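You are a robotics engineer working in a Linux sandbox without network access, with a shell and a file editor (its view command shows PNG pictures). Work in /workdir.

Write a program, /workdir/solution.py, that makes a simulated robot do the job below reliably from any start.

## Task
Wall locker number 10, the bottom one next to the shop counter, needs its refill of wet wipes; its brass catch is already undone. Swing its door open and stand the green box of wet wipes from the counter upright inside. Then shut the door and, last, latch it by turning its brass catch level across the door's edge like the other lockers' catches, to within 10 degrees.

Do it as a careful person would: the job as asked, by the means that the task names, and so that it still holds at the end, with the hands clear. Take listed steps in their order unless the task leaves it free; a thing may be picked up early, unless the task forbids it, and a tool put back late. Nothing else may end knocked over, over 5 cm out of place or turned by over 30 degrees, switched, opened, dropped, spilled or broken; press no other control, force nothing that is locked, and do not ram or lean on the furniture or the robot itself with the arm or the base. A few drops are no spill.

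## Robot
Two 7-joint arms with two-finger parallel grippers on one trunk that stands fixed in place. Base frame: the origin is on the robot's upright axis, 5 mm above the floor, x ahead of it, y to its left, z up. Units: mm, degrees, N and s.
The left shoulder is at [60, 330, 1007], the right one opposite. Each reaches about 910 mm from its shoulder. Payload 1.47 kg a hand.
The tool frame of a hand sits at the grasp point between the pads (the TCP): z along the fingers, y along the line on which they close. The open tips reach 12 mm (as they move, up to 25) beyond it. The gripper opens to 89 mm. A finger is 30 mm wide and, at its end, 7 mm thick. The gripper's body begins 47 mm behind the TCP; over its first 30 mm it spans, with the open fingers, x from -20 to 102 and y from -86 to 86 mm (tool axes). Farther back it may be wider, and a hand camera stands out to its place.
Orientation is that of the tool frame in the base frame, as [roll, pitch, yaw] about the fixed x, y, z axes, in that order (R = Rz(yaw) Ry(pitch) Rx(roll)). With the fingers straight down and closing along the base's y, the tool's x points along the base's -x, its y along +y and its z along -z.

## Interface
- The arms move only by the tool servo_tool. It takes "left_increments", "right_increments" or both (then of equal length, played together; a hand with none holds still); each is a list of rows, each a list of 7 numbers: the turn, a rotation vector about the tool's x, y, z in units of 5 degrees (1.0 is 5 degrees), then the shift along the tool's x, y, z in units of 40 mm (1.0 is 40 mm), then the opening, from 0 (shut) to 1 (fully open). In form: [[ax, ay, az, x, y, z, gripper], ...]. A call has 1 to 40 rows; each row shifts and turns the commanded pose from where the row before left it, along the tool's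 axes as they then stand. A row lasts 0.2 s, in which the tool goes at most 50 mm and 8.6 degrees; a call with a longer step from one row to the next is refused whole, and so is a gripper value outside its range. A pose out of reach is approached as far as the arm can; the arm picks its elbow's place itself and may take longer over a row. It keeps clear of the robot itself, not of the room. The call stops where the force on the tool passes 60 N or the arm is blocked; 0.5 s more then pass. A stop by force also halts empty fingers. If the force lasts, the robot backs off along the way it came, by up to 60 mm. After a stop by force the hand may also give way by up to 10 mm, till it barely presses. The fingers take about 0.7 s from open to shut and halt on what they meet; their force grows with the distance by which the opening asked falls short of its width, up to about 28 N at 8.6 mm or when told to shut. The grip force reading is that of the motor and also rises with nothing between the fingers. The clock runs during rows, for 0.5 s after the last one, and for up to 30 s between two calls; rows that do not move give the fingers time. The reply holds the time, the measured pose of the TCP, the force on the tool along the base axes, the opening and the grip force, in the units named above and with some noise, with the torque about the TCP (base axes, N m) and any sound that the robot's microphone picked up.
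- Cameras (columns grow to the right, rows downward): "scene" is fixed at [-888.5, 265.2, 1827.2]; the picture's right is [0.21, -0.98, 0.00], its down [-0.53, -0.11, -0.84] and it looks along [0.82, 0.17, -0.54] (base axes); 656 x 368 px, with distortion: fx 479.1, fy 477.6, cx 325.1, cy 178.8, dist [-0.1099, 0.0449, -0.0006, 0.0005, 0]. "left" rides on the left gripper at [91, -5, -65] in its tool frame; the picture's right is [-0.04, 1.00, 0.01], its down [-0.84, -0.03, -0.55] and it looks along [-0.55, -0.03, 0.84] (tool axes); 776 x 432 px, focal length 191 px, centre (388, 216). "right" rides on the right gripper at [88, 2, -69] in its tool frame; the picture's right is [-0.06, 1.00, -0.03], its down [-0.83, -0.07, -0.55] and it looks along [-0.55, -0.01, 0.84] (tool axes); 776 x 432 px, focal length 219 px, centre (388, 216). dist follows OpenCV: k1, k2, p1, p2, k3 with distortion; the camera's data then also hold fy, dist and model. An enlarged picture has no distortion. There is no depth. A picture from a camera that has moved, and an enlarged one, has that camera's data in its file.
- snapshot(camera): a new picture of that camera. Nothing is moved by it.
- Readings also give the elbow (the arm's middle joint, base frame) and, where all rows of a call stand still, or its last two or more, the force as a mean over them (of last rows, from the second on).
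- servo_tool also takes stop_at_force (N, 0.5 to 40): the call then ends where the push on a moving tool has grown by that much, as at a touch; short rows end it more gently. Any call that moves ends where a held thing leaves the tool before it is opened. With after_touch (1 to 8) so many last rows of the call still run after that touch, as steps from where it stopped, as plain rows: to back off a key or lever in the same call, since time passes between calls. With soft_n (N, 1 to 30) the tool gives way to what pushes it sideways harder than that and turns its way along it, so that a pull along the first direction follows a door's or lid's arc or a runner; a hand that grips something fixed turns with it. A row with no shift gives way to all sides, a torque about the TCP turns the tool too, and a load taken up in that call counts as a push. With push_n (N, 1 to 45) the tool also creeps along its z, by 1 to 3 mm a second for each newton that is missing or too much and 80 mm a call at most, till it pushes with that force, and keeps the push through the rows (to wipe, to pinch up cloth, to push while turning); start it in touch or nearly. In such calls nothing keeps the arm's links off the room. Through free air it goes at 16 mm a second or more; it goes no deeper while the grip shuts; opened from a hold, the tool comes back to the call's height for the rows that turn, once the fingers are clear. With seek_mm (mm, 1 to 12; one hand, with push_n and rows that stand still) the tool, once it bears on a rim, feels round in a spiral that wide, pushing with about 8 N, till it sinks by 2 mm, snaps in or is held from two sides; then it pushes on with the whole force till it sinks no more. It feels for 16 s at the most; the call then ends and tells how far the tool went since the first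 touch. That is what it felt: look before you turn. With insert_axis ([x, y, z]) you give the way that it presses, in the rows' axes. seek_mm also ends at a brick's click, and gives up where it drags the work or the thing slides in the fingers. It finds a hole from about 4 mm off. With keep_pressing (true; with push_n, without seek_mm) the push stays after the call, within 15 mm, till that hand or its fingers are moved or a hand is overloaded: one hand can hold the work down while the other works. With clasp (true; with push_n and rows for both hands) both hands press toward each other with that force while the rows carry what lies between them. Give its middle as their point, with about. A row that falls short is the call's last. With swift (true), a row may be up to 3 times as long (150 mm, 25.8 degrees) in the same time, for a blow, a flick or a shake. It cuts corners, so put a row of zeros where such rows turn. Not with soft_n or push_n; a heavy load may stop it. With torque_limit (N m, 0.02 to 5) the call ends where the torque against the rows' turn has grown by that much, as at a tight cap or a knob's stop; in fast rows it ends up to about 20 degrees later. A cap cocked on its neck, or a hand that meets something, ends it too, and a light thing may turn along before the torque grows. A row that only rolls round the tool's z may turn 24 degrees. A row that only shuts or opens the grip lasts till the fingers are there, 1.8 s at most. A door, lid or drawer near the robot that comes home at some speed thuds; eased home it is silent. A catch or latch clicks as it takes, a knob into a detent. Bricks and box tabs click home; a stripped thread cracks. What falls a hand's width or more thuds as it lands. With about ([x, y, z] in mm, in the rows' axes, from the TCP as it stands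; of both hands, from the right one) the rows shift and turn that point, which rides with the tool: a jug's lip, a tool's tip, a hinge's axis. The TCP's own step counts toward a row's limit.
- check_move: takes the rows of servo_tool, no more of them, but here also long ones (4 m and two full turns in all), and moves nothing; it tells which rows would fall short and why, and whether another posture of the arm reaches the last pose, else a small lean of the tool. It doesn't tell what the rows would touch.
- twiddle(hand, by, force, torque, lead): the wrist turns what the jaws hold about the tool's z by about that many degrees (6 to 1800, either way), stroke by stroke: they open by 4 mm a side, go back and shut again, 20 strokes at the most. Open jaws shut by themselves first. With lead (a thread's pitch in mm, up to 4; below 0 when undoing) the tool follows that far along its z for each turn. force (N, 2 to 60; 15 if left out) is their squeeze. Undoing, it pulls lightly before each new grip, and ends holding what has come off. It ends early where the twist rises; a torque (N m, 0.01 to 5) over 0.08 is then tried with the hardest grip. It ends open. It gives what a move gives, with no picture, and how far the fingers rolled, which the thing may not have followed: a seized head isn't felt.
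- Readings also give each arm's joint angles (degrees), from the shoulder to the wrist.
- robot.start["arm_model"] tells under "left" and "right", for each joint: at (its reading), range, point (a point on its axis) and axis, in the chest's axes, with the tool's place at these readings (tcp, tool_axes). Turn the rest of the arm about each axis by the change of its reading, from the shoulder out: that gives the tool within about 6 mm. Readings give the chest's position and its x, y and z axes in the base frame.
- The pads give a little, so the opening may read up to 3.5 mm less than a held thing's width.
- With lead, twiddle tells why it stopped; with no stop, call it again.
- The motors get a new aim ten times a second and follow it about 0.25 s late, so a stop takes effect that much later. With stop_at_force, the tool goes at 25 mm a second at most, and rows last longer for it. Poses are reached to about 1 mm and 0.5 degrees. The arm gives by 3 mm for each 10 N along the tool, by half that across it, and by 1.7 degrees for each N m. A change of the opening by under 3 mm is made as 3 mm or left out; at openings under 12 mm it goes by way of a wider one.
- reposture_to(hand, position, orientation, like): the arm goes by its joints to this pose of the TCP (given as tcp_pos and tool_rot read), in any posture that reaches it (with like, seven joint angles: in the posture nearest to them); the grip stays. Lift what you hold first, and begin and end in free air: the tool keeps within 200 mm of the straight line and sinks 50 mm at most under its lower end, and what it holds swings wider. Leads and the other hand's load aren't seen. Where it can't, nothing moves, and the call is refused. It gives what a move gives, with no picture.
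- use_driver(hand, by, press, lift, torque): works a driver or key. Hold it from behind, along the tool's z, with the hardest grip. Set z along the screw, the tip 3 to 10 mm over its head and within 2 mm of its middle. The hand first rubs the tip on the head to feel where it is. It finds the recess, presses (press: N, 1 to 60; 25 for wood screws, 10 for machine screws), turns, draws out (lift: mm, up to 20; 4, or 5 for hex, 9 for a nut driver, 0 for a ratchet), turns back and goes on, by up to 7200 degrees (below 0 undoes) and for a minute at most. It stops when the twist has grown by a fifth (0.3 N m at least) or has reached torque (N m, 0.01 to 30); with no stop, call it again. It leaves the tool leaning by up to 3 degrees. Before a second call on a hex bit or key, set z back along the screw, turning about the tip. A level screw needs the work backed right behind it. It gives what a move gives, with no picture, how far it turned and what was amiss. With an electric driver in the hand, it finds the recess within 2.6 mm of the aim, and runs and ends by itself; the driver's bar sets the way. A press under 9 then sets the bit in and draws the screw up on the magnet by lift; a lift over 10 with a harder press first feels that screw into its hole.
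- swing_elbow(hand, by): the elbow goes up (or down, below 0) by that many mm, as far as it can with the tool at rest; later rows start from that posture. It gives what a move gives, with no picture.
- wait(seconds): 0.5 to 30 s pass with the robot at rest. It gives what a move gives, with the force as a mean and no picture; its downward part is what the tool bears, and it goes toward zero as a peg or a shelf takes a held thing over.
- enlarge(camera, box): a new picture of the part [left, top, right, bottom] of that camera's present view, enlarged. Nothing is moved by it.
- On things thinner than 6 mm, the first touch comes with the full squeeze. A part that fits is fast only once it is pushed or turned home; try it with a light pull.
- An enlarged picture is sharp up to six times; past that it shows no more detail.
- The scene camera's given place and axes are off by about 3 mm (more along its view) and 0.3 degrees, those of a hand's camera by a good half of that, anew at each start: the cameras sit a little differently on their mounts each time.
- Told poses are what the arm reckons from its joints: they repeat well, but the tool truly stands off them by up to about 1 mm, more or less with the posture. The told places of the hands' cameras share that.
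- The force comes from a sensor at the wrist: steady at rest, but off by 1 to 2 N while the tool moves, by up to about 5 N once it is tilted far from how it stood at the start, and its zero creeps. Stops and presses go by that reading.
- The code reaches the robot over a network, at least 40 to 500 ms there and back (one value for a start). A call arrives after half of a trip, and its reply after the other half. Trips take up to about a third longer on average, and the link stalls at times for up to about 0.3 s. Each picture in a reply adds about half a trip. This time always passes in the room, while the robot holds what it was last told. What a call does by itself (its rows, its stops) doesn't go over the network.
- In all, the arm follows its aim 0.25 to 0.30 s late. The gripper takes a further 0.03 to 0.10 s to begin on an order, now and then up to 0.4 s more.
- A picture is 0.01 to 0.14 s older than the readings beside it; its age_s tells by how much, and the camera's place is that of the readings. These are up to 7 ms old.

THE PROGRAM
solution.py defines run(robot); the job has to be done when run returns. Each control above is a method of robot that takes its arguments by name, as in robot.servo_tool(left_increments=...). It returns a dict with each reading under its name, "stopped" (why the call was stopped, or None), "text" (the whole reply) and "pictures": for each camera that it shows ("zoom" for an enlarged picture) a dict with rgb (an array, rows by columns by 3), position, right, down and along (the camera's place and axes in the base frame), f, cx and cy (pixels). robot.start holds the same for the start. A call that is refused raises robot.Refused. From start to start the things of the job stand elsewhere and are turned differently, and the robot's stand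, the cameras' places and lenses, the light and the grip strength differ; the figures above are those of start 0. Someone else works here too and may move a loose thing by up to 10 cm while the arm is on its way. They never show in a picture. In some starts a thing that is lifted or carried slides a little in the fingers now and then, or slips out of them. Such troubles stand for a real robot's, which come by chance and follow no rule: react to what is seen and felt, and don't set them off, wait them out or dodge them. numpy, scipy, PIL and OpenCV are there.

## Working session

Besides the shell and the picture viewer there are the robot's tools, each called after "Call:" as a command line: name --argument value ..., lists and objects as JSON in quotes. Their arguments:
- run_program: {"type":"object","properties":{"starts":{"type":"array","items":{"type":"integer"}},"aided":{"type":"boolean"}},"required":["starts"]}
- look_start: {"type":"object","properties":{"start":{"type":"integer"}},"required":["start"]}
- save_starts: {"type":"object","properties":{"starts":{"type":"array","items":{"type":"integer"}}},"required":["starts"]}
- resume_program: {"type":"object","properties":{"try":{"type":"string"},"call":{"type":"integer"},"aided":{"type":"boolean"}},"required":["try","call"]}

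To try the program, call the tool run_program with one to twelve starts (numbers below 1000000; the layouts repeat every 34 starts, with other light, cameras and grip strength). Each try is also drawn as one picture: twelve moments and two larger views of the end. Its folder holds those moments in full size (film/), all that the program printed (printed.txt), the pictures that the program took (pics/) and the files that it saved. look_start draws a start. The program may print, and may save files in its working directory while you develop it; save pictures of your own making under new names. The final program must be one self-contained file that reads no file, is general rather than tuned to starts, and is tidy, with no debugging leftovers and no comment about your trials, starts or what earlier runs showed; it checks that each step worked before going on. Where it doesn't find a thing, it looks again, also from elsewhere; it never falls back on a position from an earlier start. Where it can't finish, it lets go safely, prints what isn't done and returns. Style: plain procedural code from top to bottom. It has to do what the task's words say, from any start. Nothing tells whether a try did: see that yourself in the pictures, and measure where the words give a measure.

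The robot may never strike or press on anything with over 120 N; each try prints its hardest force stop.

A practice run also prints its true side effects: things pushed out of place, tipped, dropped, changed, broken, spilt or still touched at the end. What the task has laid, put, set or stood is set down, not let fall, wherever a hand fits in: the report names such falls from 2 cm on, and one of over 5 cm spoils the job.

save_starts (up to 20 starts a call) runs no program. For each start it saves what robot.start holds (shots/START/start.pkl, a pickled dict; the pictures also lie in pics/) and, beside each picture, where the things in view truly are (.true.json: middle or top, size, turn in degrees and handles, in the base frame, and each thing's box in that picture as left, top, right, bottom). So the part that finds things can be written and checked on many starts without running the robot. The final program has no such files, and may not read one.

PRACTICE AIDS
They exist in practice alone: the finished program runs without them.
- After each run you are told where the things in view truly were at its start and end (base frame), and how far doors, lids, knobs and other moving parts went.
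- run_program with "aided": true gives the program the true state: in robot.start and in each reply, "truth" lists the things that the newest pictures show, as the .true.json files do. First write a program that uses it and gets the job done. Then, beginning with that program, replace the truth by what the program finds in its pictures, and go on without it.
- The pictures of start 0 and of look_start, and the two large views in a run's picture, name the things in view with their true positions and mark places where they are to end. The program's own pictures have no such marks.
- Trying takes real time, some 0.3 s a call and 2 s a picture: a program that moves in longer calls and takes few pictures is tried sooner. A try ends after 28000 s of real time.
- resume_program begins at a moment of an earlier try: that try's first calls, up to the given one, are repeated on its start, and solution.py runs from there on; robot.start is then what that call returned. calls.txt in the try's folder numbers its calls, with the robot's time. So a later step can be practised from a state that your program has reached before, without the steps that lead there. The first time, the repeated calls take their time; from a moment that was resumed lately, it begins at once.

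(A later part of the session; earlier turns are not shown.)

```bash
cd /workdir && wc -l src/*.py && cat src/a_head.py src/b_kin.py src/c_move.py
```

```text
  122 src/a_head.py
  346 src/b_kin.py
  169 src/c_move.py
  150 src/d_edges.py
   29 src/e_shapes.py
  201 src/f_look.py
  296 src/g_box.py
  104 src/h_door.py
   79 src/i_main.py
 1496 total
"""Put the box of wet wipes into wall locker 10, shut its door and latch it.

Lengths are in mm, angles in degrees, and poses are 4 x 4 matrices.
The locker frame has its origin at the foot of door 10's hinge, with x into
the wall, y toward the counter and z up. job.site is its pose in the base frame.
"""
import contextlib
import itertools
from types import SimpleNamespace

import cv2
import numpy as np
from scipy.spatial import cKDTree
from scipy.spatial.transform import Rotation

HANDS = ("left", "right")
MOST_ATTEMPTS = 8  # at any one step
FULL_OPENING = 89.0
SLACK_GRIP, LIGHT_GRIP, FIRM_GRIP = 7.0, 9.5, 21.0  # in N
USUAL_BOX, BOX_STIFFNESS = (120.0, 70.0, 120.0), 10.0  # in mm, and N for each mm
LINK_MARGINS = np.array([0, 10, 20, 20, 15, 10, 0])

# The shape of the lockers, in the locker frame.
DOOR_LEAF = ((0.5, -264.2, -3.4), (12.0, -0.6, 225.4))
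COLUMN_PITCH, ROW_PITCH = 290.0, 240.0
KNOB = (-20.6, -228.2, 50.0)
CATCH = (-0.7, -277.2, 130.0)
LOCKER_FLOOR = 0.0
COUNTER_TOP = -156.0
DOOR_SHUT, DOOR_OPEN, CATCH_LEVEL = 1.2, 84.0, 6.0

# Blocks that the arms keep out of, as (low corner, high corner).
ROOM_BLOCKS = [
    ((0, -850, 222), (300, 22, 1200)),          # lockers above number 10
    ((0, -850, -14), (300, -262, 222)),         # lockers beside it
    ((0, -4, -14), (300, 22, 222)),             # its outer wall
    ((10, -262, -14), (300, -4, 0)),            # its floor
    ((-30, -288, 275), (0, -214, 1200)),        # knobs and catches above it
    ((-30, -580, 35), (0, -504, 1200)),         # those of the middle column
    ((-30, -870, 35), (0, -794, 1200)),         # those of the far column
    ((270, -2000, -1100), (400, 2000, 1200)),   # wall
    ((-2000, -1400, -1100), (300, -965, 1200)),  # shop shelves
    ((-2000, 120, -1100), (300, 900, -156)),    # counter
    ((-222, 297, -156), (200, 800, -52)),       # till
    ((-115, 275, -110), (70, 300, -68)),        # its drawer's handle
    ((-215, 325, -156), (200, 800, -18)),       # its front keys
    ((-215, 380, -156), (200, 800, 30)),        # its keyboard
    ((-215, 560, -156), (200, 800, 220)),       # its display
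    ((-560, 135, -156), (-215, 440, -105)),     # card reader
    ((-2000, 135, -156), (-560, 900, -75)),     # tins and scales
    ((-2000, 400, -156), (-215, 900, -20)),     # things at the counter's back
    ((-1000, 330, -156), (-620, 900, 300)),     # press
]
OVER_COUNTER = ((-480, 115, -156), (200, 400, -20))  # where a loose box may turn up
BODY_BLOCKS = [
    ((-140, -470, 680), (180, 470, 742)),       # plate, in the base frame
    ((-140, -38, 740), (-62, 38, 1500)),        # mast
    ((-160, -100, 1470), (10, 100, 1620)),      # head
]


class Trouble(Exception):
    """A step did not work, but may do so at another attempt."""


class Slipped(Trouble):
    """The box has left the hand."""


class Stuck(Exception):
    """The job can't be finished."""


# ---------------------------------------------------------------- geometry

def shift(x=0.0, y=0.0, z=0.0):
    pose = np.eye(4)
    pose[:3, 3] = x, y, z
    return pose


def turn(axis, degrees):
    i, j = {"x": (1, 2), "y": (2, 0), "z": (0, 1)}[axis]
    cos, sin = np.cos(np.radians(degrees)), np.sin(np.radians(degrees))
    pose = np.eye(4)
    pose[i, i], pose[i, j], pose[j, i], pose[j, j] = cos, -sin, sin, cos
    return pose


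def moved(pose, points):
    return np.asarray(points, float) @ pose[:3, :3].T + pose[:3, 3]


def unit(vectors):
    return vectors / (np.linalg.norm(vectors, axis=-1, keepdims=True) + 1e-12)


def step_between(a, b):
    """The shift and the rotation vector from pose a to pose b, in a's axes."""
    step = np.linalg.inv(a) @ b
    return step[:3, 3], np.degrees(Rotation.from_matrix(step[:3, :3]).as_rotvec())


def blend(a, b, count):
    """Evenly spaced poses after a, up to and including b."""
    way, rotation = step_between(a, b)
    poses = []
    for share in np.arange(1, count + 1) / count:
        step = shift(*way * share)
        step[:3, :3] = Rotation.from_rotvec(np.radians(rotation) * share).as_matrix()
        poses.append(a @ step)
    return poses


def corners(low, high):
    return np.array(list(itertools.product(*zip(low, high))), float)


# The tool with its fingers along x and its camera on top.
LEVEL_TOOL = turn("y", 90) @ turn("z", 180)


# ---------------------------------------------------------------- arm model

def build_arm(start, hand):
    """Joint screws and a cover of balls (link, centre, radius) for one arm."""
    model = start["arm_model"][hand]
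    chest = shift(*start["chest position"])
    chest[:3, :3] = np.array(start["chest axes"]).T
    points = moved(chest, model["point"])
    axes = unit(np.array(model["axis"]) @ chest[:3, :3].T)
    tool = shift(*model["tcp"])
    tool[:3, :3] = Rotation.from_matrix(np.array(model["tool_axes"]).T).as_matrix()
    tool = chest @ tool
    screws = np.zeros((7, 4, 4))
    screws[:, :3, :3] = np.cross(np.eye(3), axes[:, None])
    screws[:, :3, 3] = np.cross(points, axes)

    _, out2, upper, in4, fore, in6, along = axes * (1 if hand == "right" else -1)
    shoulder, elbow, wrist, flange = points[[1, 3, 5, 6]]
    root, knee = wrist - 342 * fore, flange - 97 * along
    balls = [
        (0, shoulder - (0, 0, 200), 58), (0, shoulder - (0, 0, 100), 56), (0, shoulder, 56),
        (1, shoulder + 50 * out2, 56), (1, shoulder + 90 * upper + 45 * out2, 56),
        (1, shoulder + 165 * upper + 15 * out2, 58), (2, shoulder + 240 * upper, 54),
        (2, elbow + 12 * in4, 56), (3, elbow - 50 * in4, 56),
        (3, (elbow + root) / 2 + 65 * fore - 50 * in4, 56),
        (3, root + 135 * fore - 25 * in4, 66), (4, root + 200 * fore, 50),
        (4, root + 270 * fore - 35 * in6, 50), (4, wrist - 50 * in6, 50), (5, wrist, 54),
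        (5, (wrist + knee) / 2, 54), (5, knee, 56), (5, knee + 50 * along, 48),
    ]
    link, centre, radius = (np.array(column) for column in zip(*balls))
    return SimpleNamespace(at=np.array(model["at"]), limits=np.array(model["range"]).T,
                           points=points, axes=axes, screws=screws, tool=tool,
                           link=link, centre=centre, radius=radius)


def link_motions(arm, joints):
    """For each row of joint angles, how each link has moved since the start."""
    angle = np.radians(joints - arm.at)[..., None, None]
    motions = (np.eye(4) + np.sin(angle) * arm.screws
               + (1 - np.cos(angle)) * (arm.screws @ arm.screws))
    for i in range(1, 7):
        motions[:, i] = motions[:, i - 1] @ motions[:, i]
    return motions


def tool_at(arm, joints):
    return link_motions(arm, joints[None])[0, 6] @ arm.tool


def reach(arm, joints, targets, rounds):
    """Take each posture toward its target with the least joint motion, as the servo does."""
    joints = joints.copy()
    busy = np.arange(len(joints))
    for _ in range(rounds):
        motions = link_motions(arm, joints[busy])
        tools = motions[:, 6] @ arm.tool
        twist = targets[busy, :3, :3] @ tools[:, :3, :3].transpose(0, 2, 1)
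        sines = (twist - twist.transpose(0, 2, 1))[:, [2, 0, 1], [1, 2, 0]] / 2
        angle = np.arctan2(np.linalg.norm(sines, axis=1), (np.trace(twist, 0, 1, 2) - 1) / 2)
        error = np.c_[(targets[busy, :3, 3] - tools[:, :3, 3]) / 300, unit(sines) * angle[:, None]]
        off = np.linalg.norm(error, axis=1) > 0.002
        busy, motions, tools, error = busy[off], motions[off], tools[off], error[off]
        if not len(busy):
            break
        axes = np.einsum("njab,jb->nja", motions[..., :3, :3], arm.axes)
        points = np.einsum("njab,jb->nja", motions[..., :3, :3], arm.points) + motions[..., :3, 3]
        rates = np.concatenate([np.cross(axes, tools[:, None, :3, 3] - points) / 300, axes], 2)
        gram = rates.transpose(0, 2, 1) @ rates + 0.001 * np.eye(6)
        step = np.degrees(rates @ np.linalg.solve(gram, error[..., None]))[..., 0]
        step /= np.maximum(1, np.abs(step).max(1, keepdims=True) / 25)
        joints[busy] = (joints[busy] + step + 180) % 360 - 180
    arrived = np.ones(len(joints), bool)
    arrived[busy] = False
    return joints, arrived


def joint_room(arm, joints):
    """Degrees left to the nearest joint limit or to a fully stretched elbow."""
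    to_limit = np.minimum(joints - arm.limits[0], arm.limits[1] - joints).min(-1)
    return np.minimum(to_limit, joints[..., 3] - 27)


def elbow_is_up(joints):
    """Whether a posture is of the kind that reposture_to finds reliably."""
    _, lean, swivel, _, _, wrist, _ = np.moveaxis(joints, -1, 0)
    return (lean > -38) & ((lean < 42) | (abs(swivel) < np.where(wrist > 10, 110, 60)))


def tip_reach(opening):
    """How far the finger tips stand beyond the TCP."""
    return 25 - 13 * (opening / FULL_OPENING) ** 2.5


def hand_balls(opening):
    """A cover of the gripper and its camera: x, y, z and radius in the tool frame."""
    tip, half = tip_reach(opening), opening / 2
    balls = [(-37, 0, -91, 25), (-37, 0, -110, 25), (93, 0, -80, 29), (62, 0, -106, 19),
             (0, 0, -150, 53), (0, 42, -165, 22)]
    for side in (1, -1):
        balls += [(7, side * (half + 3), tip - 8, 7), (-7, side * (half + 3), tip - 8, 7),
                  (0, side * (half + 5), tip - 32, 16), (0, side * (half + 16), tip - 56, 18),
                  (0, side * (52 + 0.4 * half), -70, 19), (0, side * 25, -76, 34),
                  (0, side * 18, -110, 42)]
    return np.array(balls, float)


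LOADED_HAND = np.r_[hand_balls(FULL_OPENING), [(0, 0, 45, 90)]]


def arm_balls(arm, joints, on_tool):
    """Centres, radii and link numbers of the balls round the arm and what it carries."""
    motions = link_motions(arm, joints)
    link = np.r_[arm.link, np.full(len(on_tool), 6)]
    rest = np.r_[arm.centre, moved(arm.tool, on_tool[:, :3])]
    centres = np.empty((len(joints), len(link), 3), np.float32)
    for i in range(7):
        centres[:, link == i] = (rest[link == i] @ motions[:, i, :3, :3].transpose(0, 2, 1)
                                 + motions[:, i, None, :3, 3])
    return centres, np.r_[arm.radius, on_tool[:, 3]].astype(np.float32), link


# ---------------------------------------------------------------- keeping clear

def joints_of(job, hand):
    return np.array(job.readings[hand + "_joint angles"], float)


def tool_of(job, hand):
    pose = shift(*job.readings[hand + "_tcp_pos"])
    pose[:3, :3] = Rotation.from_euler("xyz", job.readings[hand + "_tool_rot"], True).as_matrix()
    return pose


def other(hand):
    return "left" if hand == "right" else "right"


def free_hands(job):
    return [hand for hand in HANDS if hand != job.holder]


def door_pose(job, angle):
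    return job.site @ turn("z", -angle)


def box_pose(job):
    """job.box is given in the base frame, or in the tool frame of the hand that holds it."""
    return tool_of(job, job.holder) @ job.box if job.holder else job.box


def box_balls(job, pose):
    quarter = job.box_size * (0.25, 0, 0.25)
    centres = moved(pose, np.unique(corners(-quarter, quarter), axis=0))
    return np.c_[centres, np.full(4, np.linalg.norm(job.box_size / 2 - quarter))]


def obstacles(job, door=None, box=True, catch=True):
    """The blocks to keep out of, each as (pose, low corner, high corner)."""
    leaf = door_pose(job, job.door if door is None else door)
    blocks = [(job.site, np.subtract(low, job.doubt), np.add(high, job.doubt))
              for low, high in ROOM_BLOCKS]
    blocks += [(np.eye(4), *block) for block in BODY_BLOCKS]
    blocks.append((leaf, *DOOR_LEAF))
    blocks.append((leaf @ shift(*KNOB), (-6, -9, -9), (20, 9, 9)))
    if catch:
        blocks.append((job.site @ shift(*CATCH), (-28, -8, -15), (0, 8, 38)))
    if box and job.box is not None:
        blocks.append((box_pose(job), -job.box_size / 2, job.box_size / 2))
    return blocks


def ball_gaps(centres_a, radii_a, centres_b, radii_b):
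    squares = ((centres_a ** 2).sum(-1)[..., None] + (centres_b ** 2).sum(-1)[..., None, :]
               - 2 * centres_a @ np.swapaxes(centres_b, -1, -2))
    return (np.sqrt(np.maximum(squares, 0)) - radii_a[:, None] - radii_b).min((1, 2))


def block_distance(points, blocks):
    """How far each point is from the nearest block."""
    flat = points.reshape(-1, 3).T.astype(np.float32)
    nearest = np.full(flat.shape[1], np.inf, np.float32)
    for pose, low, high in blocks:
        middle = moved(pose, np.add(low, high) / 2).astype(np.float32)
        half = (np.subtract(high, low) / 2).astype(np.float32)
        local = pose[:3, :3].T.astype(np.float32) @ (flat - middle[:, None])
        nearest = np.minimum(nearest, (np.maximum(np.abs(local) - half[:, None], 0) ** 2).sum(0))
    return np.sqrt(nearest).reshape(points.shape[:-1])


def clearance(job, hand, joints, blocks, on_tool, other_joints):
    """For each posture, the gap to spare to the room, the other arm and the arm itself."""
    centres, radii, link = arm_balls(job.arms[hand], joints, on_tool)
    free = link > 0
    margins = radii + LINK_MARGINS[link]
    gaps = [(block_distance(centres[:, free], blocks) - margins[free]).min(1)]
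    for outer, inner in ((link >= 3, link == 0), (link >= 5, link <= 2), (link == 6, link <= 4)):
        gaps.append(ball_gaps(centres[:, outer], radii[outer], centres[:, inner], radii[inner]))
    others, other_radii, other_link = arm_balls(job.arms[other(hand)], other_joints[None],
                                                hand_balls(FULL_OPENING))
    other_margins = other_radii + LINK_MARGINS[other_link]
    gaps.append(ball_gaps(centres[:, free], margins[free], others, other_margins))
    return np.min(gaps, 0)


def plan_parking(job, hand):
    """A folded posture that keeps an idle arm away from the work and the furniture."""
    start = job.arms[hand].at
    postures = np.array([(swing, lean, 0, bend, 0, 180 - lean - bend, start[6])
                         for swing in range(-70, 21, 10)
                         for lean, bend in ((-10, 65), (-20, 70), (-30, 85))], float)
    gaps = clearance(job, hand, postures, obstacles(job, door=60), LOADED_HAND,
                     joints_of(job, other(hand)))
    centres, radii, link = arm_balls(job.arms[hand], postures, LOADED_HAND)
    work = np.r_[moved(job.site, [(-200, -200, 150), (-250, 100, 150)]),
                 [job.arms[other(hand)].points[1] + (100, 0, 250)]]
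    away = np.linalg.norm(centres[:, link > 1, None] - work, axis=-1).min(1)
    score = (10 * np.minimum(gaps, 40) + np.minimum(away, 600).mean(1)
             - 0.3 * np.abs(postures - start).max(1))
    return postures[np.argmax(score)]


def plan_strokes(job, hand, options, stages, tries=14, other_joints=None, slack=0):
    """The ways in which a hand can follow one of several tool paths, the best first.

    An option is (poses, cost); a stage, one per pose, is (blocks, balls on the tool).
    The other arm counts as parked unless its joints are given.
    """
    arm, now = job.arms[hand], joints_of(job, hand)
    if other_joints is None:
        other_joints = job.parking[other(hand)]
    paths = np.array([poses for poses, _ in options]).reshape(-1, len(stages), 4, 4)
    knees = paths[..., :3, 3] - 247 * paths[..., :3, 2]
    within = np.flatnonzero(np.linalg.norm(knees - arm.points[1], axis=-1).max(1) < 725)
    for k, (blocks, on_tool) in enumerate(stages):
        tools = paths[within, k]
        centres = on_tool[:, :3] @ tools[:, :3, :3].transpose(0, 2, 1) + tools[:, None, :3, 3]
        within = within[(block_distance(centres, blocks) > on_tool[:, 3] - slack).all(1)]
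    if not len(within):
        return []
    which = np.repeat(within, tries)
    seeds = job.random.uniform((-70, -25, -80, 50, -170, -70, -170),
                               (70, 55, 80, 140, 170, 140, 170), (len(which), 7))
    ahead, aside, _ = (knees[which, 0] - arm.points[1]).T
    seeds[:, 0] += arm.axes[0, 2] * np.degrees(np.arctan2(aside, ahead))
    seeds[::tries] = now
    joints, good = reach(arm, seeds, paths[which, 0], 40)
    track = joints[:, None]
    for k in range(1, paths.shape[1] + 1):
        good &= joint_room(arm, joints) > 8 - slack
        which, track = which[good], track[good]
        if not len(which):
            return []
        if k < paths.shape[1]:
            joints, good = reach(arm, track[:, -1], paths[which, k], 10)
            good &= np.abs(joints - track[:, -1]).max(1) < 28
            track = np.concatenate([track, joints[:, None]], 1)
    gaps = np.zeros((len(which), 0))
    for k, (blocks, on_tool) in enumerate(stages):
        gap = clearance(job, hand, track[:, k], blocks, on_tool, other_joints) + slack
        which, track, gaps = which[gap > 0], track[gap > 0], np.c_[gaps, gap][gap > 0]
        if not len(which):
            return []
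    costs = (np.array([cost for _, cost in options])[which]
             + 1.0 * (25 - np.minimum(gaps, 25)).mean(1)
             + 1.0 * (10 - np.minimum(gaps.min(1), 10))
             + 1.0 * (28 - np.minimum(joint_room(arm, track).min(1), 28))
             + 0.5 * np.abs(np.diff(track, axis=1)).max((1, 2), initial=0)
             + 12 * (~elbow_is_up(track[:, [0, -1]])).sum(1)
             + 0.03 * np.linalg.norm(track[:, 0] - now, axis=1))
    return [SimpleNamespace(hand=hand, option=which[i], poses=paths[which[i]], track=track[i],
                            stages=stages, cost=costs[i]) for i in np.argsort(costs)]


def in_hops(route):
    """The postures of a route after its first, with more of them where they lie far apart."""
    return [posture for start, goal in zip(route, route[1:])
            for posture in np.linspace(start, goal, int(np.abs(goal - start).max() / 35) + 2)[1:]]


def stays_clear(job, hand, hops, blocks, on_tool):
    """Whether the arm keeps clear on these hops, also where the servo places the elbow itself."""
    arm, track = job.arms[hand], [hops[-1], joints_of(job, hand)]
    for posture in hops:
        for joints in np.linspace(track[-1], posture, 11)[1:]:
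            if not elbow_is_up(posture):
                (joints,), _ = reach(arm, track[-1][None], tool_at(arm, joints)[None], 10)
            track.append(joints)
    gaps = clearance(job, hand, np.array(track), blocks, on_tool, joints_of(job, other(hand)))
    return gaps.min() > min(*gaps[:2], 5) - 5


def plan_travel(job, hand, goal, blocks, on_tool):
    """Hops that lead to the goal along clear straight lines of the joints, or None."""
    arm, others = job.arms[hand], joints_of(job, other(hand))
    ends = np.array([joints_of(job, hand), goal])
    end_gaps = clearance(job, hand, ends, blocks, on_tool, others)
    weights = np.array([1, 1.2, 0.8, 0.8, 0.4, 0.5, 0.2])

    def roomy(postures):
        from_ends = np.abs(postures[:, None] - ends).max(-1)
        wanted = np.minimum((end_gaps - 3 + 0.3 * from_ends).min(1), 15)
        return clearance(job, hand, postures, blocks, on_tool, others) >= wanted

    def clear_lines(froms, tos):
        froms, tos = np.broadcast_arrays(np.atleast_2d(froms), np.atleast_2d(tos))
        clear = np.ones(len(froms), bool)
        for count in (2, 4, 8, 16, 32, 64, 128):
            open_ = np.flatnonzero(clear & (np.abs(tos - froms).max(1) > count * 1.2))
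            if len(open_):
                share = np.arange(1, count, 2)[:, None, None] / count
                between = froms[open_] + share * (tos - froms)[open_]
                clear[open_] = roomy(between.reshape(-1, 7)).reshape(len(share), -1).all(0)
        return clear

    def length(route):
        return np.linalg.norm(np.diff(route, axis=0) * weights, axis=1).sum()

    def shortened(route):
        if len(route) < 3:
            return route
        skipped = np.flatnonzero(clear_lines(route[0], route[1:])).max(initial=0)
        return [route[0]] + shortened(route[1 + skipped:])

    if clear_lines(*ends)[0] and stays_clear(job, hand, in_hops(ends), blocks, on_tool):
        return in_hops(ends)
    trees = [[ends[0]]], [[goal]]
    for _ in range(12):
        tips = [np.array([branch[-1] for branch in tree]) for tree in trees]
        vias = np.concatenate([np.linspace(*ends, 200)] + [job.random.choice(t, 150) for t in tips])
        vias += job.random.normal(0, job.random.uniform(5, 40, (len(vias), 1)), vias.shape)
        vias = vias[(joint_room(arm, vias) > 8) & elbow_is_up(vias) & roomy(vias)]
        grown = []
        for tree, tip in zip(trees, tips):
            parents = np.argmin(np.linalg.norm((vias[:, None] - tip) * weights, axis=-1)
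                                + [0.3 * length(branch) for branch in tree], axis=1)
            grown.append({i: tree[parents[i]] + [vias[i]]
                          for i in np.flatnonzero(clear_lines(tip[parents], vias))})
            tree += grown[-1].values()
        routes = [grown[0][i] + grown[1][i][-2::-1] for i in grown[0] if i in grown[1]]
        for route in sorted(routes, key=length)[:10]:
            for hops in (in_hops(shortened(route)), in_hops(route)):
                if stays_clear(job, hand, hops, blocks, on_tool):
                    return hops
    return None


# ---------------------------------------------------------------- moving

def note(job, reply):
    job.readings.update(reply)
    return reply


def force_on(job, hand):
    return np.array(job.readings[hand + "_wrist_force"], float)


def opening_of(job, hand):
    return float(np.clip(job.readings[hand + "_gripper_width"], 0, FULL_OPENING))


def servo(job, hand, rows, **limits):
    rows = [[*map(float, row), job.grip[hand] / FULL_OPENING] for row in rows]
    return note(job, job.robot.servo_tool(**{hand + "_increments": rows}, **limits))


def set_grip(job, hand, opening):
    job.grip[hand] = float(opening)
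    servo(job, hand, np.zeros((2, 6)))
    return opening_of(job, hand)


def glide(job, hand, poses, speed=100.0, **limits):
    """Move the tool through the poses at about that many mm/s. Returns why it stopped, if so."""
    here, rows = tool_of(job, hand), []
    for pose in poses:
        way, rotation = step_between(here, pose)
        count = max(np.linalg.norm(way) / (0.2 * speed),
                    np.linalg.norm(rotation) / min(0.08 * speed, 8))
        for there in blend(here, pose, int(count) + 1):
            way, rotation = step_between(here, there)
            rows.append([*rotation / 5, *way / 40])
            here = there
    for first in range(0, len(rows), 40):
        stopped = servo(job, hand, rows[first:first + 40], **limits)["stopped"]
        if stopped:
            return stopped
    return None


def hop(job, hand, posture):
    """Go to a posture near the present one. Returns why it stopped, if so."""
    arm = job.arms[hand]
    if elbow_is_up(posture):
        tool = tool_at(arm, posture)
        angles = Rotation.from_matrix(tool[:3, :3]).as_euler("xyz", True)
        try:
            return note(job, job.robot.reposture_to(
                hand=hand, position=tool[:3, 3].tolist(), orientation=angles.tolist(),
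                like=posture.tolist()))["stopped"]
        except job.robot.Refused:
            pass
    between = np.linspace(joints_of(job, hand), posture, 6)[1:]
    return glide(job, hand, [tool_at(arm, joints) for joints in between], speed=150)


def posture_gap(arm, first, second):
    """How far apart the links stand in two postures."""
    centres = arm_balls(arm, np.array([first, second]), hand_balls(FULL_OPENING))[0]
    return np.linalg.norm(centres[0] - centres[1], axis=1).max()


def lasting_grip(job, hand):
    """The grip force, as far as the opening asked keeps it up."""
    return min(job.readings[hand + "_grip_force"], 4.5 * (opening_of(job, hand) - job.grip[hand]))


def watch_for_dent(job, opening, force):
    """Lower the force that the box is trusted to bear, once it begins to give."""
    width = opening + force / BOX_STIFFNESS
    job.sound_width = job.sound_width or min(width, job.box_size[1] - 0.5)
    if width < job.sound_width - 1.3:
        job.bearable, job.sound_width = max(0.8 * force, SLACK_GRIP), width


def squeeze(job, hand):
    """Close the jaws on the box step by step, since a full grip could crush it.

    They stop at job.hold_force, or sooner if the box begins to give. False if they find nothing.
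    """
    thickness = job.box_size[1]
    for _ in range(40):
        opening, force = opening_of(job, hand), lasting_grip(job, hand)
        if opening < thickness - 9:
            break
        square = opening < thickness + 1.5
        if force > SLACK_GRIP and square:
            watch_for_dent(job, opening, force)
        at_full_squeeze = force > SLACK_GRIP and job.grip[hand] < opening - 9
        if force > min(job.hold_force, job.bearable) or at_full_squeeze:
            job.box_size[1] = opening + 0.7 if square else thickness
            return True
        aim = min(opening - 3.1, job.grip[hand] - np.clip((job.hold_force - force) / 5, 0.5, 1.5))
        if force < 1 and aim < thickness + 0.5:  # jaws that barely touch may snap in hard
            aim = min(aim, thickness - 3.5)
        set_grip(job, hand, aim)
    return False


def check_hold(job):
    """Tighten a grip that has gone slack. Raises Slipped if the box has left the hand."""
    if (job.holder and lasting_grip(job, job.holder) < 0.7 * min(job.hold_force, job.bearable)
            and not squeeze(job, job.holder)):
        job.box, job.holder, job.fallen = None, None, True
        raise Slipped("the box slipped out of the hand")


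def travel(job, hand, goal):
    """Bring an arm to a posture round everything known to be in the way."""
    on_tool, blocks = hand_balls(opening_of(job, hand)), obstacles(job, box=job.holder != hand)
    if job.holder == hand:
        on_tool = np.r_[on_tool, box_balls(job, job.box)]
    elif not job.holder:
        blocks.append((job.site, *OVER_COUNTER))
    for _ in range(8):
        hops = plan_travel(job, hand, goal, blocks, on_tool)
        if hops is None:
            return False
        stopped = None
        while hops and not stopped and stays_clear(job, hand, hops, blocks, on_tool):
            stopped = hop(job, hand, hops.pop(0))
            check_hold(job)
        way, rotation = step_between(tool_of(job, hand), tool_at(job.arms[hand], goal))
        if np.linalg.norm(way) < 10 and np.linalg.norm(rotation) < 4:
            return True
    return False


def park(job, hand):
    parked = posture_gap(job.arms[hand], joints_of(job, hand), job.parking[hand]) <= 40
    return parked or travel(job, hand, job.parking[hand])


def best_first(job, strokes):
    """The strokes by their cost. A step that has to be repeated gives others a chance."""
    return sorted(strokes, key=lambda stroke: stroke.cost + job.random.normal(0, 3 * job.repeats))


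def go_to_start(job, stroke):
    """Bring a hand to where its stroke begins. The other arm is parked if it is in the way."""
    hand, idle = stroke.hand, other(stroke.hand)
    swept, radii, _ = arm_balls(job.arms[hand], stroke.track, LOADED_HAND)
    resting, _, _ = arm_balls(job.arms[idle], joints_of(job, idle)[None], LOADED_HAND)
    if ball_gaps(swept, radii, resting, radii).min() > 60 and travel(job, hand, stroke.track[0]):
        return True
    return ((park(job, idle) or park(job, hand) and park(job, idle))
            and travel(job, hand, stroke.track[0]))


def line_up(job, strokes, purpose, opening=None):
    """Go to the start of the best stroke that can be reached and followed."""
    for stroke in best_first(job, strokes)[:12]:
        if opening is not None and job.grip[stroke.hand] != opening:
            set_grip(job, stroke.hand, opening)
        if go_to_start(job, stroke) and can_follow(job, stroke.hand, stroke.poses, stroke.stages):
            return stroke
    raise Trouble(f"found no clear way to {purpose}")


def can_follow(job, hand, poses, stages):
    """Whether the hand can go through these poses from its present posture."""
    return bool(plan_strokes(job, hand, [(poses, 0)], stages, tries=1, slack=6,
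                             other_joints=joints_of(job, other(hand))))
```

```bash
cd /workdir && cat src/g_box.py
```

```text
# ---------------------------------------------------------------- handling the box

SLANTS = (7, -7, 14, -14, 21, -21, 28, -28)


def box_grasps(job, pitches, anchors, slants):
    """Grasps across the box's thickness, in the box's frame.

    An anchor is how far the fingers aim in from the box's end and down from its top.
    A slant turns the jaws against the box about the upright, as far as their opening allows.
    """
    half, grasps = job.box_size / 2, []
    palm = np.array([(x, y, -47) for x in range(-24, 25, 12) for y in range(-44, 45, 11)]
                    + [(x, y, -60) for x in (72, 110) for y in (-20, 20)])
    sides = half * np.array(list(itertools.product(np.linspace(-1, 1, 41), (-1, 1),
                                                   np.linspace(-1, 1, 31))))
    for pitch, (inward, below), slant, roll in itertools.product(pitches, anchors, slants,
                                                                 (0, 180)):
        aim = (shift(inward - half[0], 0, half[2] - below) @ turn("z", slant) @ turn("y", pitch)
               @ LEVEL_TOOL @ turn("z", roll))
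        for depth in range(4, -15, -2):
            x, y, z = moved(np.linalg.inv(aim @ shift(z=depth)), sides).T
            between = (np.abs(x) < 16) & (z < 13)
            if len(set(sides[between, 1])) < 2:
                break
            span = np.ptp(y[between])
            tool = aim @ shift(0, y[between].min() + span / 2, depth)
            bite = min((half - np.abs(tool[:3, 3])).min(),
                       *(-z[between & (sides[:, 1] * side > 0)].min() + 18 for side in (1, -1)))
            if (span < FULL_OPENING - 5 and bite > 14
                    and block_distance(moved(tool, palm), [(np.eye(4), -half, half)]).min() > 7):
                cost = 1.5 * abs(slant) + 1.5 * max(24 - bite, 0) + 2 * max(span - 78, 0)
                grasps += [SimpleNamespace(tool=turn("z", end) @ tool, slant=slant, cost=cost)
                           for end in (0, 180)]
                break
    return grasps


def backed(tool, back, up=0.0):
    return shift(z=up) @ tool @ shift(z=-back)


def swivelled(pose, angle):
    """The pose turned about the upright line through it."""
    return shift(*pose[:3, 3]) @ turn("z", angle) @ shift(*-pose[:3, 3]) @ pose


def pick_path(job, grasp, low):
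    """Look, come near, grasp, turn the box toward the jaws and lift it in two steps.

    A low path comes straight in, for an arm that has to pass under the lockers.
    """
    tool = job.box @ grasp.tool
    steepness = -tool[2, 2]
    back = 110 - 45 * steepness
    return [backed(tool, back, 8 if low else 72 - back * steepness), backed(tool, 50, 8), tool,
            swivelled(tool, 7 * np.sign(grasp.slant)),
            backed(tool, 0, 25), backed(tool, 0, 30 if low else 70)]


def take_hold(job, hand, box):
    """Note that the box now sits squarely between the jaws of this hand."""
    held = np.linalg.inv(tool_of(job, hand)) @ box
    squaring = np.eye(4)
    squaring[:3, :3] = Rotation.from_rotvec(
        np.cross(held[:3, 1], (0, np.sign(held[1, 1]), 0))).as_matrix()
    job.holder, job.box = hand, squaring @ held
    job.box[1, 3] = 0


def grip_squarely(job, hand, slant):
    """Grip the standing box. Where it jams at a slant, turn it on the spot and grip again."""
    tool = tool_of(job, hand)
    for _ in range(5):
        if not squeeze(job, hand):
            return False
        excess = opening_of(job, hand) - job.box_size[1]
        if excess < 2 or not slant:
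            break
        angle = np.sign(slant) * min(1.3 * excess, 7)
        glide(job, hand, [shift(z=2) @ swivelled(tool, angle)], speed=40)
        set_grip(job, hand, FULL_OPENING)
        glide(job, hand, [tool], speed=60)
    return excess < 5 and squeeze(job, hand)


def least_cost(strokes):
    return min((stroke.cost for stroke in strokes), default=150)


def plan_picking(job):
    """Strokes that pick up the box. Awkward ones are only looked for if there is no easy one."""
    room, on_tool = obstacles(job, box=False), hand_balls(FULL_OPENING)
    stages = [(room + [(job.site, *OVER_COUNTER)], on_tool)] + [(room, on_tool)] * 5
    strokes = []
    for slants, slack in (((0,), 0), (SLANTS, 0), ((0, *SLANTS), 4)):
        grasps = box_grasps(job, (0, 10, 20, 30, 40, 52, 66, 82),
                            ((24, 20), (26, 36), (26, 58), (44, 28), (58, 26)), slants)
        styles = list(itertools.product(grasps, (False, True)))
        options = [(pick_path(job, grasp, low), grasp.cost + 10 * low + 5 * slack)
                   for grasp, low in styles]
        for hand in HANDS:
            for stroke in plan_strokes(job, hand, options, stages, slack=slack):
                stroke.style = styles[stroke.option]
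                strokes.append(stroke)
        if least_cost(strokes) < 25 + 2 * max(slants):
            break
    return strokes


def approach_box(job, hand, path, stages):
    """Bring the open jaws round the box, looking twice on the way. False if that fails."""
    start = tool_of(job, hand)
    for step, allowed in ((1, 30), (2, 12)):
        aimed = path()[2]
        if not (sight_box(job, hand) and np.linalg.norm((path()[2] - aimed)[:3, 3]) < allowed
                and can_follow(job, hand, path()[1:], stages[1:])
                and not glide(job, hand, path()[1:step + 1], stop_at_force=6)):
            glide(job, hand, [start], speed=60)
            return False
    return True


def let_go(job, hand, way_out):
    set_grip(job, hand, FULL_OPENING)
    glide(job, hand, way_out, speed=60)


def lift_box(job, hand, poses, unloaded):
    """Lift the box in steps, and grip it harder if it proves heavy."""
    for pose in poses:
        glide(job, hand, [pose], speed=50)
        weight = unloaded[2] - force_on(job, hand)[2]
        if job.hold_force < min(3.5 * weight, FIRM_GRIP):
            job.hold_force = min(4 * weight, FIRM_GRIP)
            squeeze(job, hand)
        check_hold(job)


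def pick_up_box(job):
    if job.box is None:
        find_box(job)
    stroke = line_up(job, plan_picking(job), "the box", FULL_OPENING)
    hand, (grasp, low) = stroke.hand, stroke.style
    if approach_box(job, hand, lambda: pick_path(job, grasp, low), stroke.stages):
        path, unloaded = pick_path(job, grasp, low), force_on(job, hand)
        if grip_squarely(job, hand, grasp.slant):
            take_hold(job, hand, job.box)
            with contextlib.suppress(Slipped):
                lift_box(job, hand, [shift(z=6) @ path[2], *path[4:]], unloaded)
        if not job.holder:
            let_go(job, hand, [backed(tool_of(job, hand), 50, 8), path[0]])
    if not job.holder:
        job.box = None


def locker_options(job, grasp):
    """Paths that carry the box into the locker, set it down and draw the hand out."""
    length, thickness, height = job.box_size
    facing = turn("z", 0 if grasp[0, 2] > 0 else 180)
    options = []
    for angle, depth, lift in itertools.product(range(-15, 61, 15), (32, 22), (18, 10)):
        cos, sin = np.cos(np.radians(angle)), np.sin(np.radians(angle))
        extent = length * cos + thickness * abs(sin)
        spot = shift(depth + extent / 2, -136 + 55 * sin, LOCKER_FLOOR + height / 2)
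        held = turn("z", angle) @ facing @ grasp
        for slope in {0, np.tan(np.radians(angle / 2))}:
            carry = [shift(-back, -back * slope, lift) @ spot @ held
                     for back in np.linspace(depth + extent + 30, 0, 5)]
            leave = [shift(-back * cos, -back * sin, 3) @ spot @ held for back in (50, 110)]
            options.append(([job.site @ pose for pose in (*carry, spot @ held, *leave)],
                            0.25 * abs(angle) + (32 - depth) + (18 - lift)))
    return options


def counter_options(job, grasp):
    """Paths that lower the box onto a free part of the counter and draw the hand back."""
    tools = [job.site @ shift(x, 210, COUNTER_TOP + job.box_size[2] / 2) @ turn("z", angle) @ grasp
             for x in (-140, -70, 0) for angle in range(0, 360, 20)]
    return [([*(backed(tool, 0, up) for up in np.linspace(50, 0, 6)),
              backed(tool, 50, 8), backed(tool, 100, 8)], 0) for tool in tools]


def plan_placing(job, hand, options, door=None, tries=30):
    room = obstacles(job, door=door, box=False)
    stages = ([(room, hand_balls(job.box_size[1]))] * 5 + [(room, hand_balls(FULL_OPENING))] * 3)
    return plan_strokes(job, hand, options, stages, tries)


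def straight_in(tool):
    return [backed(tool, back) for back in (110, 50, 0)]


def plan_handover(job):
    """Strokes of the free hand that take the box, each with the holder's stroke as its offer."""
    giver, taker, held = job.holder, other(job.holder), np.linalg.inv(job.box)
    grasps = [grasp for grasp in box_grasps(job, (10, 20, 30), ((26, 36), (26, 58)), (0,))
              if np.linalg.norm((grasp.tool - held)[:3, 3]) > 40]
    for grasp in grasps:
        grasp.cost += least_cost(plan_placing(job, taker, locker_options(job, grasp.tool),
                                              max(job.door, DOOR_OPEN - 2), 12))
    spots = [shift(x, y, z) @ turn("z", angle) for x in (280, 370) for y in (-120, 0, 120)
             for z in (1080, 1220) for angle in range(0, 360, 30)]
    leftward = 1 if taker == "right" else -1
    spots = [spot for spot in spots
             if any((spot @ (grasp.tool - held))[1, 2] * leftward > 0.1 for grasp in grasps)]
    room, on_tool = obstacles(job, box=False), hand_balls(FULL_OPENING)
    closing = np.r_[on_tool, on_tool + (0, 0, 18, 0)]  # fingers reach farther as they close
    offers, takes = {}, []
    for offer in plan_strokes(job, giver, [(straight_in(spot @ held)[::-1], 0) for spot in spots],
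                              [(room, np.r_[on_tool, box_balls(job, job.box)])]
                              + [(room, on_tool)] * 2):
        offers.setdefault(offer.option, offer)
    for offer in list(offers.values())[:30]:
        options = [(straight_in(spots[offer.option] @ grasp.tool), grasp.cost + offer.cost)
                   for grasp in grasps]
        for take in plan_strokes(job, taker, options, [(room, closing)] * 3,
                                 other_joints=offer.track[0])[:1]:
            take.offer, take.grasp = offer, grasps[take.option]
            takes.append(take)
    return takes


def hand_over(job):
    """Pass the box to the other hand, in a grasp that fits into the locker if there is one."""
    giver, taker = job.holder, other(job.holder)
    sight_box(job, giver)
    set_grip(job, taker, FULL_OPENING)
    for take in best_first(job, plan_handover(job))[:6]:
        if (park(job, taker) and travel(job, giver, take.offer.track[0])
                and travel(job, taker, take.track[0])):
            break
    else:
        raise Trouble("found no way to pass the box to the other hand")
    if not approach_box(job, taker, lambda: straight_in(box_pose(job) @ take.grasp.tool),
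                        take.stages):
        return
    if squeeze(job, taker) and opening_of(job, taker) < opening_of(job, giver) + 4:
        take_hold(job, taker, box_pose(job))
    idle = other(job.holder)
    set_grip(job, idle, FULL_OPENING)
    check_hold(job)
    glide(job, idle, [backed(tool_of(job, idle), 110)], speed=80)
    check_hold(job)


def lower_box(job, hand, course, stages):
    """Carry the box along its course and lower it till it stands. False if that fails.

    It looks twice how the box sits in the fingers, and makes up for any sliding.
    """
    for first, allowed in ((0, 30), (4, 15)):
        sight_box(job, hand)
        poses = course[first:] @ np.linalg.inv(job.box)
        if (np.linalg.norm((poses[0] - tool_of(job, hand))[:3, 3]) > allowed
                or not can_follow(job, hand, poses, stages[first:])
                or glide(job, hand, poses[:-3], stop_at_force=6)):
            return False
        check_hold(job)
    return bool(glide(job, hand, [shift(z=-12) @ poses[-3]], speed=10, stop_at_force=3))


def set_box_down(job, strokes):
    """Stand the box at the end of a stroke and look where it stands. A failure leaves it held."""
    stroke = line_up(job, strokes, "a place for the box")
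    hand, course = stroke.hand, stroke.poses @ job.box
    with contextlib.suppress(Slipped):
        if not lower_box(job, hand, course, stroke.stages):
            check_hold(job)
            here = tool_of(job, hand)
            way_out = (stroke.poses[0] - here)[:3, 3]
            glide(job, hand, [shift(z=way_out[2]) @ here, shift(*way_out) @ here], speed=60)
            return
    job.box, job.holder = course[5], None
    let_go(job, hand, course[6:] @ np.linalg.inv(course[5]) @ tool_of(job, hand))
    if not sight_box(job, hand):
        job.box = None


def stow_box(job):
    """Stand the box in the locker, and see that it stands upright and clear of the door."""
    sight_box(job, job.holder)
    strokes = plan_placing(job, job.holder, locker_options(job, np.linalg.inv(job.box)))
    if not strokes:
        hand_over(job)
        return
    set_box_down(job, strokes)
    for _ in range(3):
        if job.box is None:
            picture = look(job, viewpoint(job, (90, -130, 80), (-10, 10)))
            sight_loose_box(job, picture, job.site @ shift(90, -130, 60), 70, 88, 1)
    if job.box is not None and not job.holder:
        edges = moved(np.linalg.inv(job.site) @ job.box, corners(-job.box_size, job.box_size) / 2)
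        job.stowed = edges[:, 0].min() > 4 and job.box[2, 2] > 0.98
```

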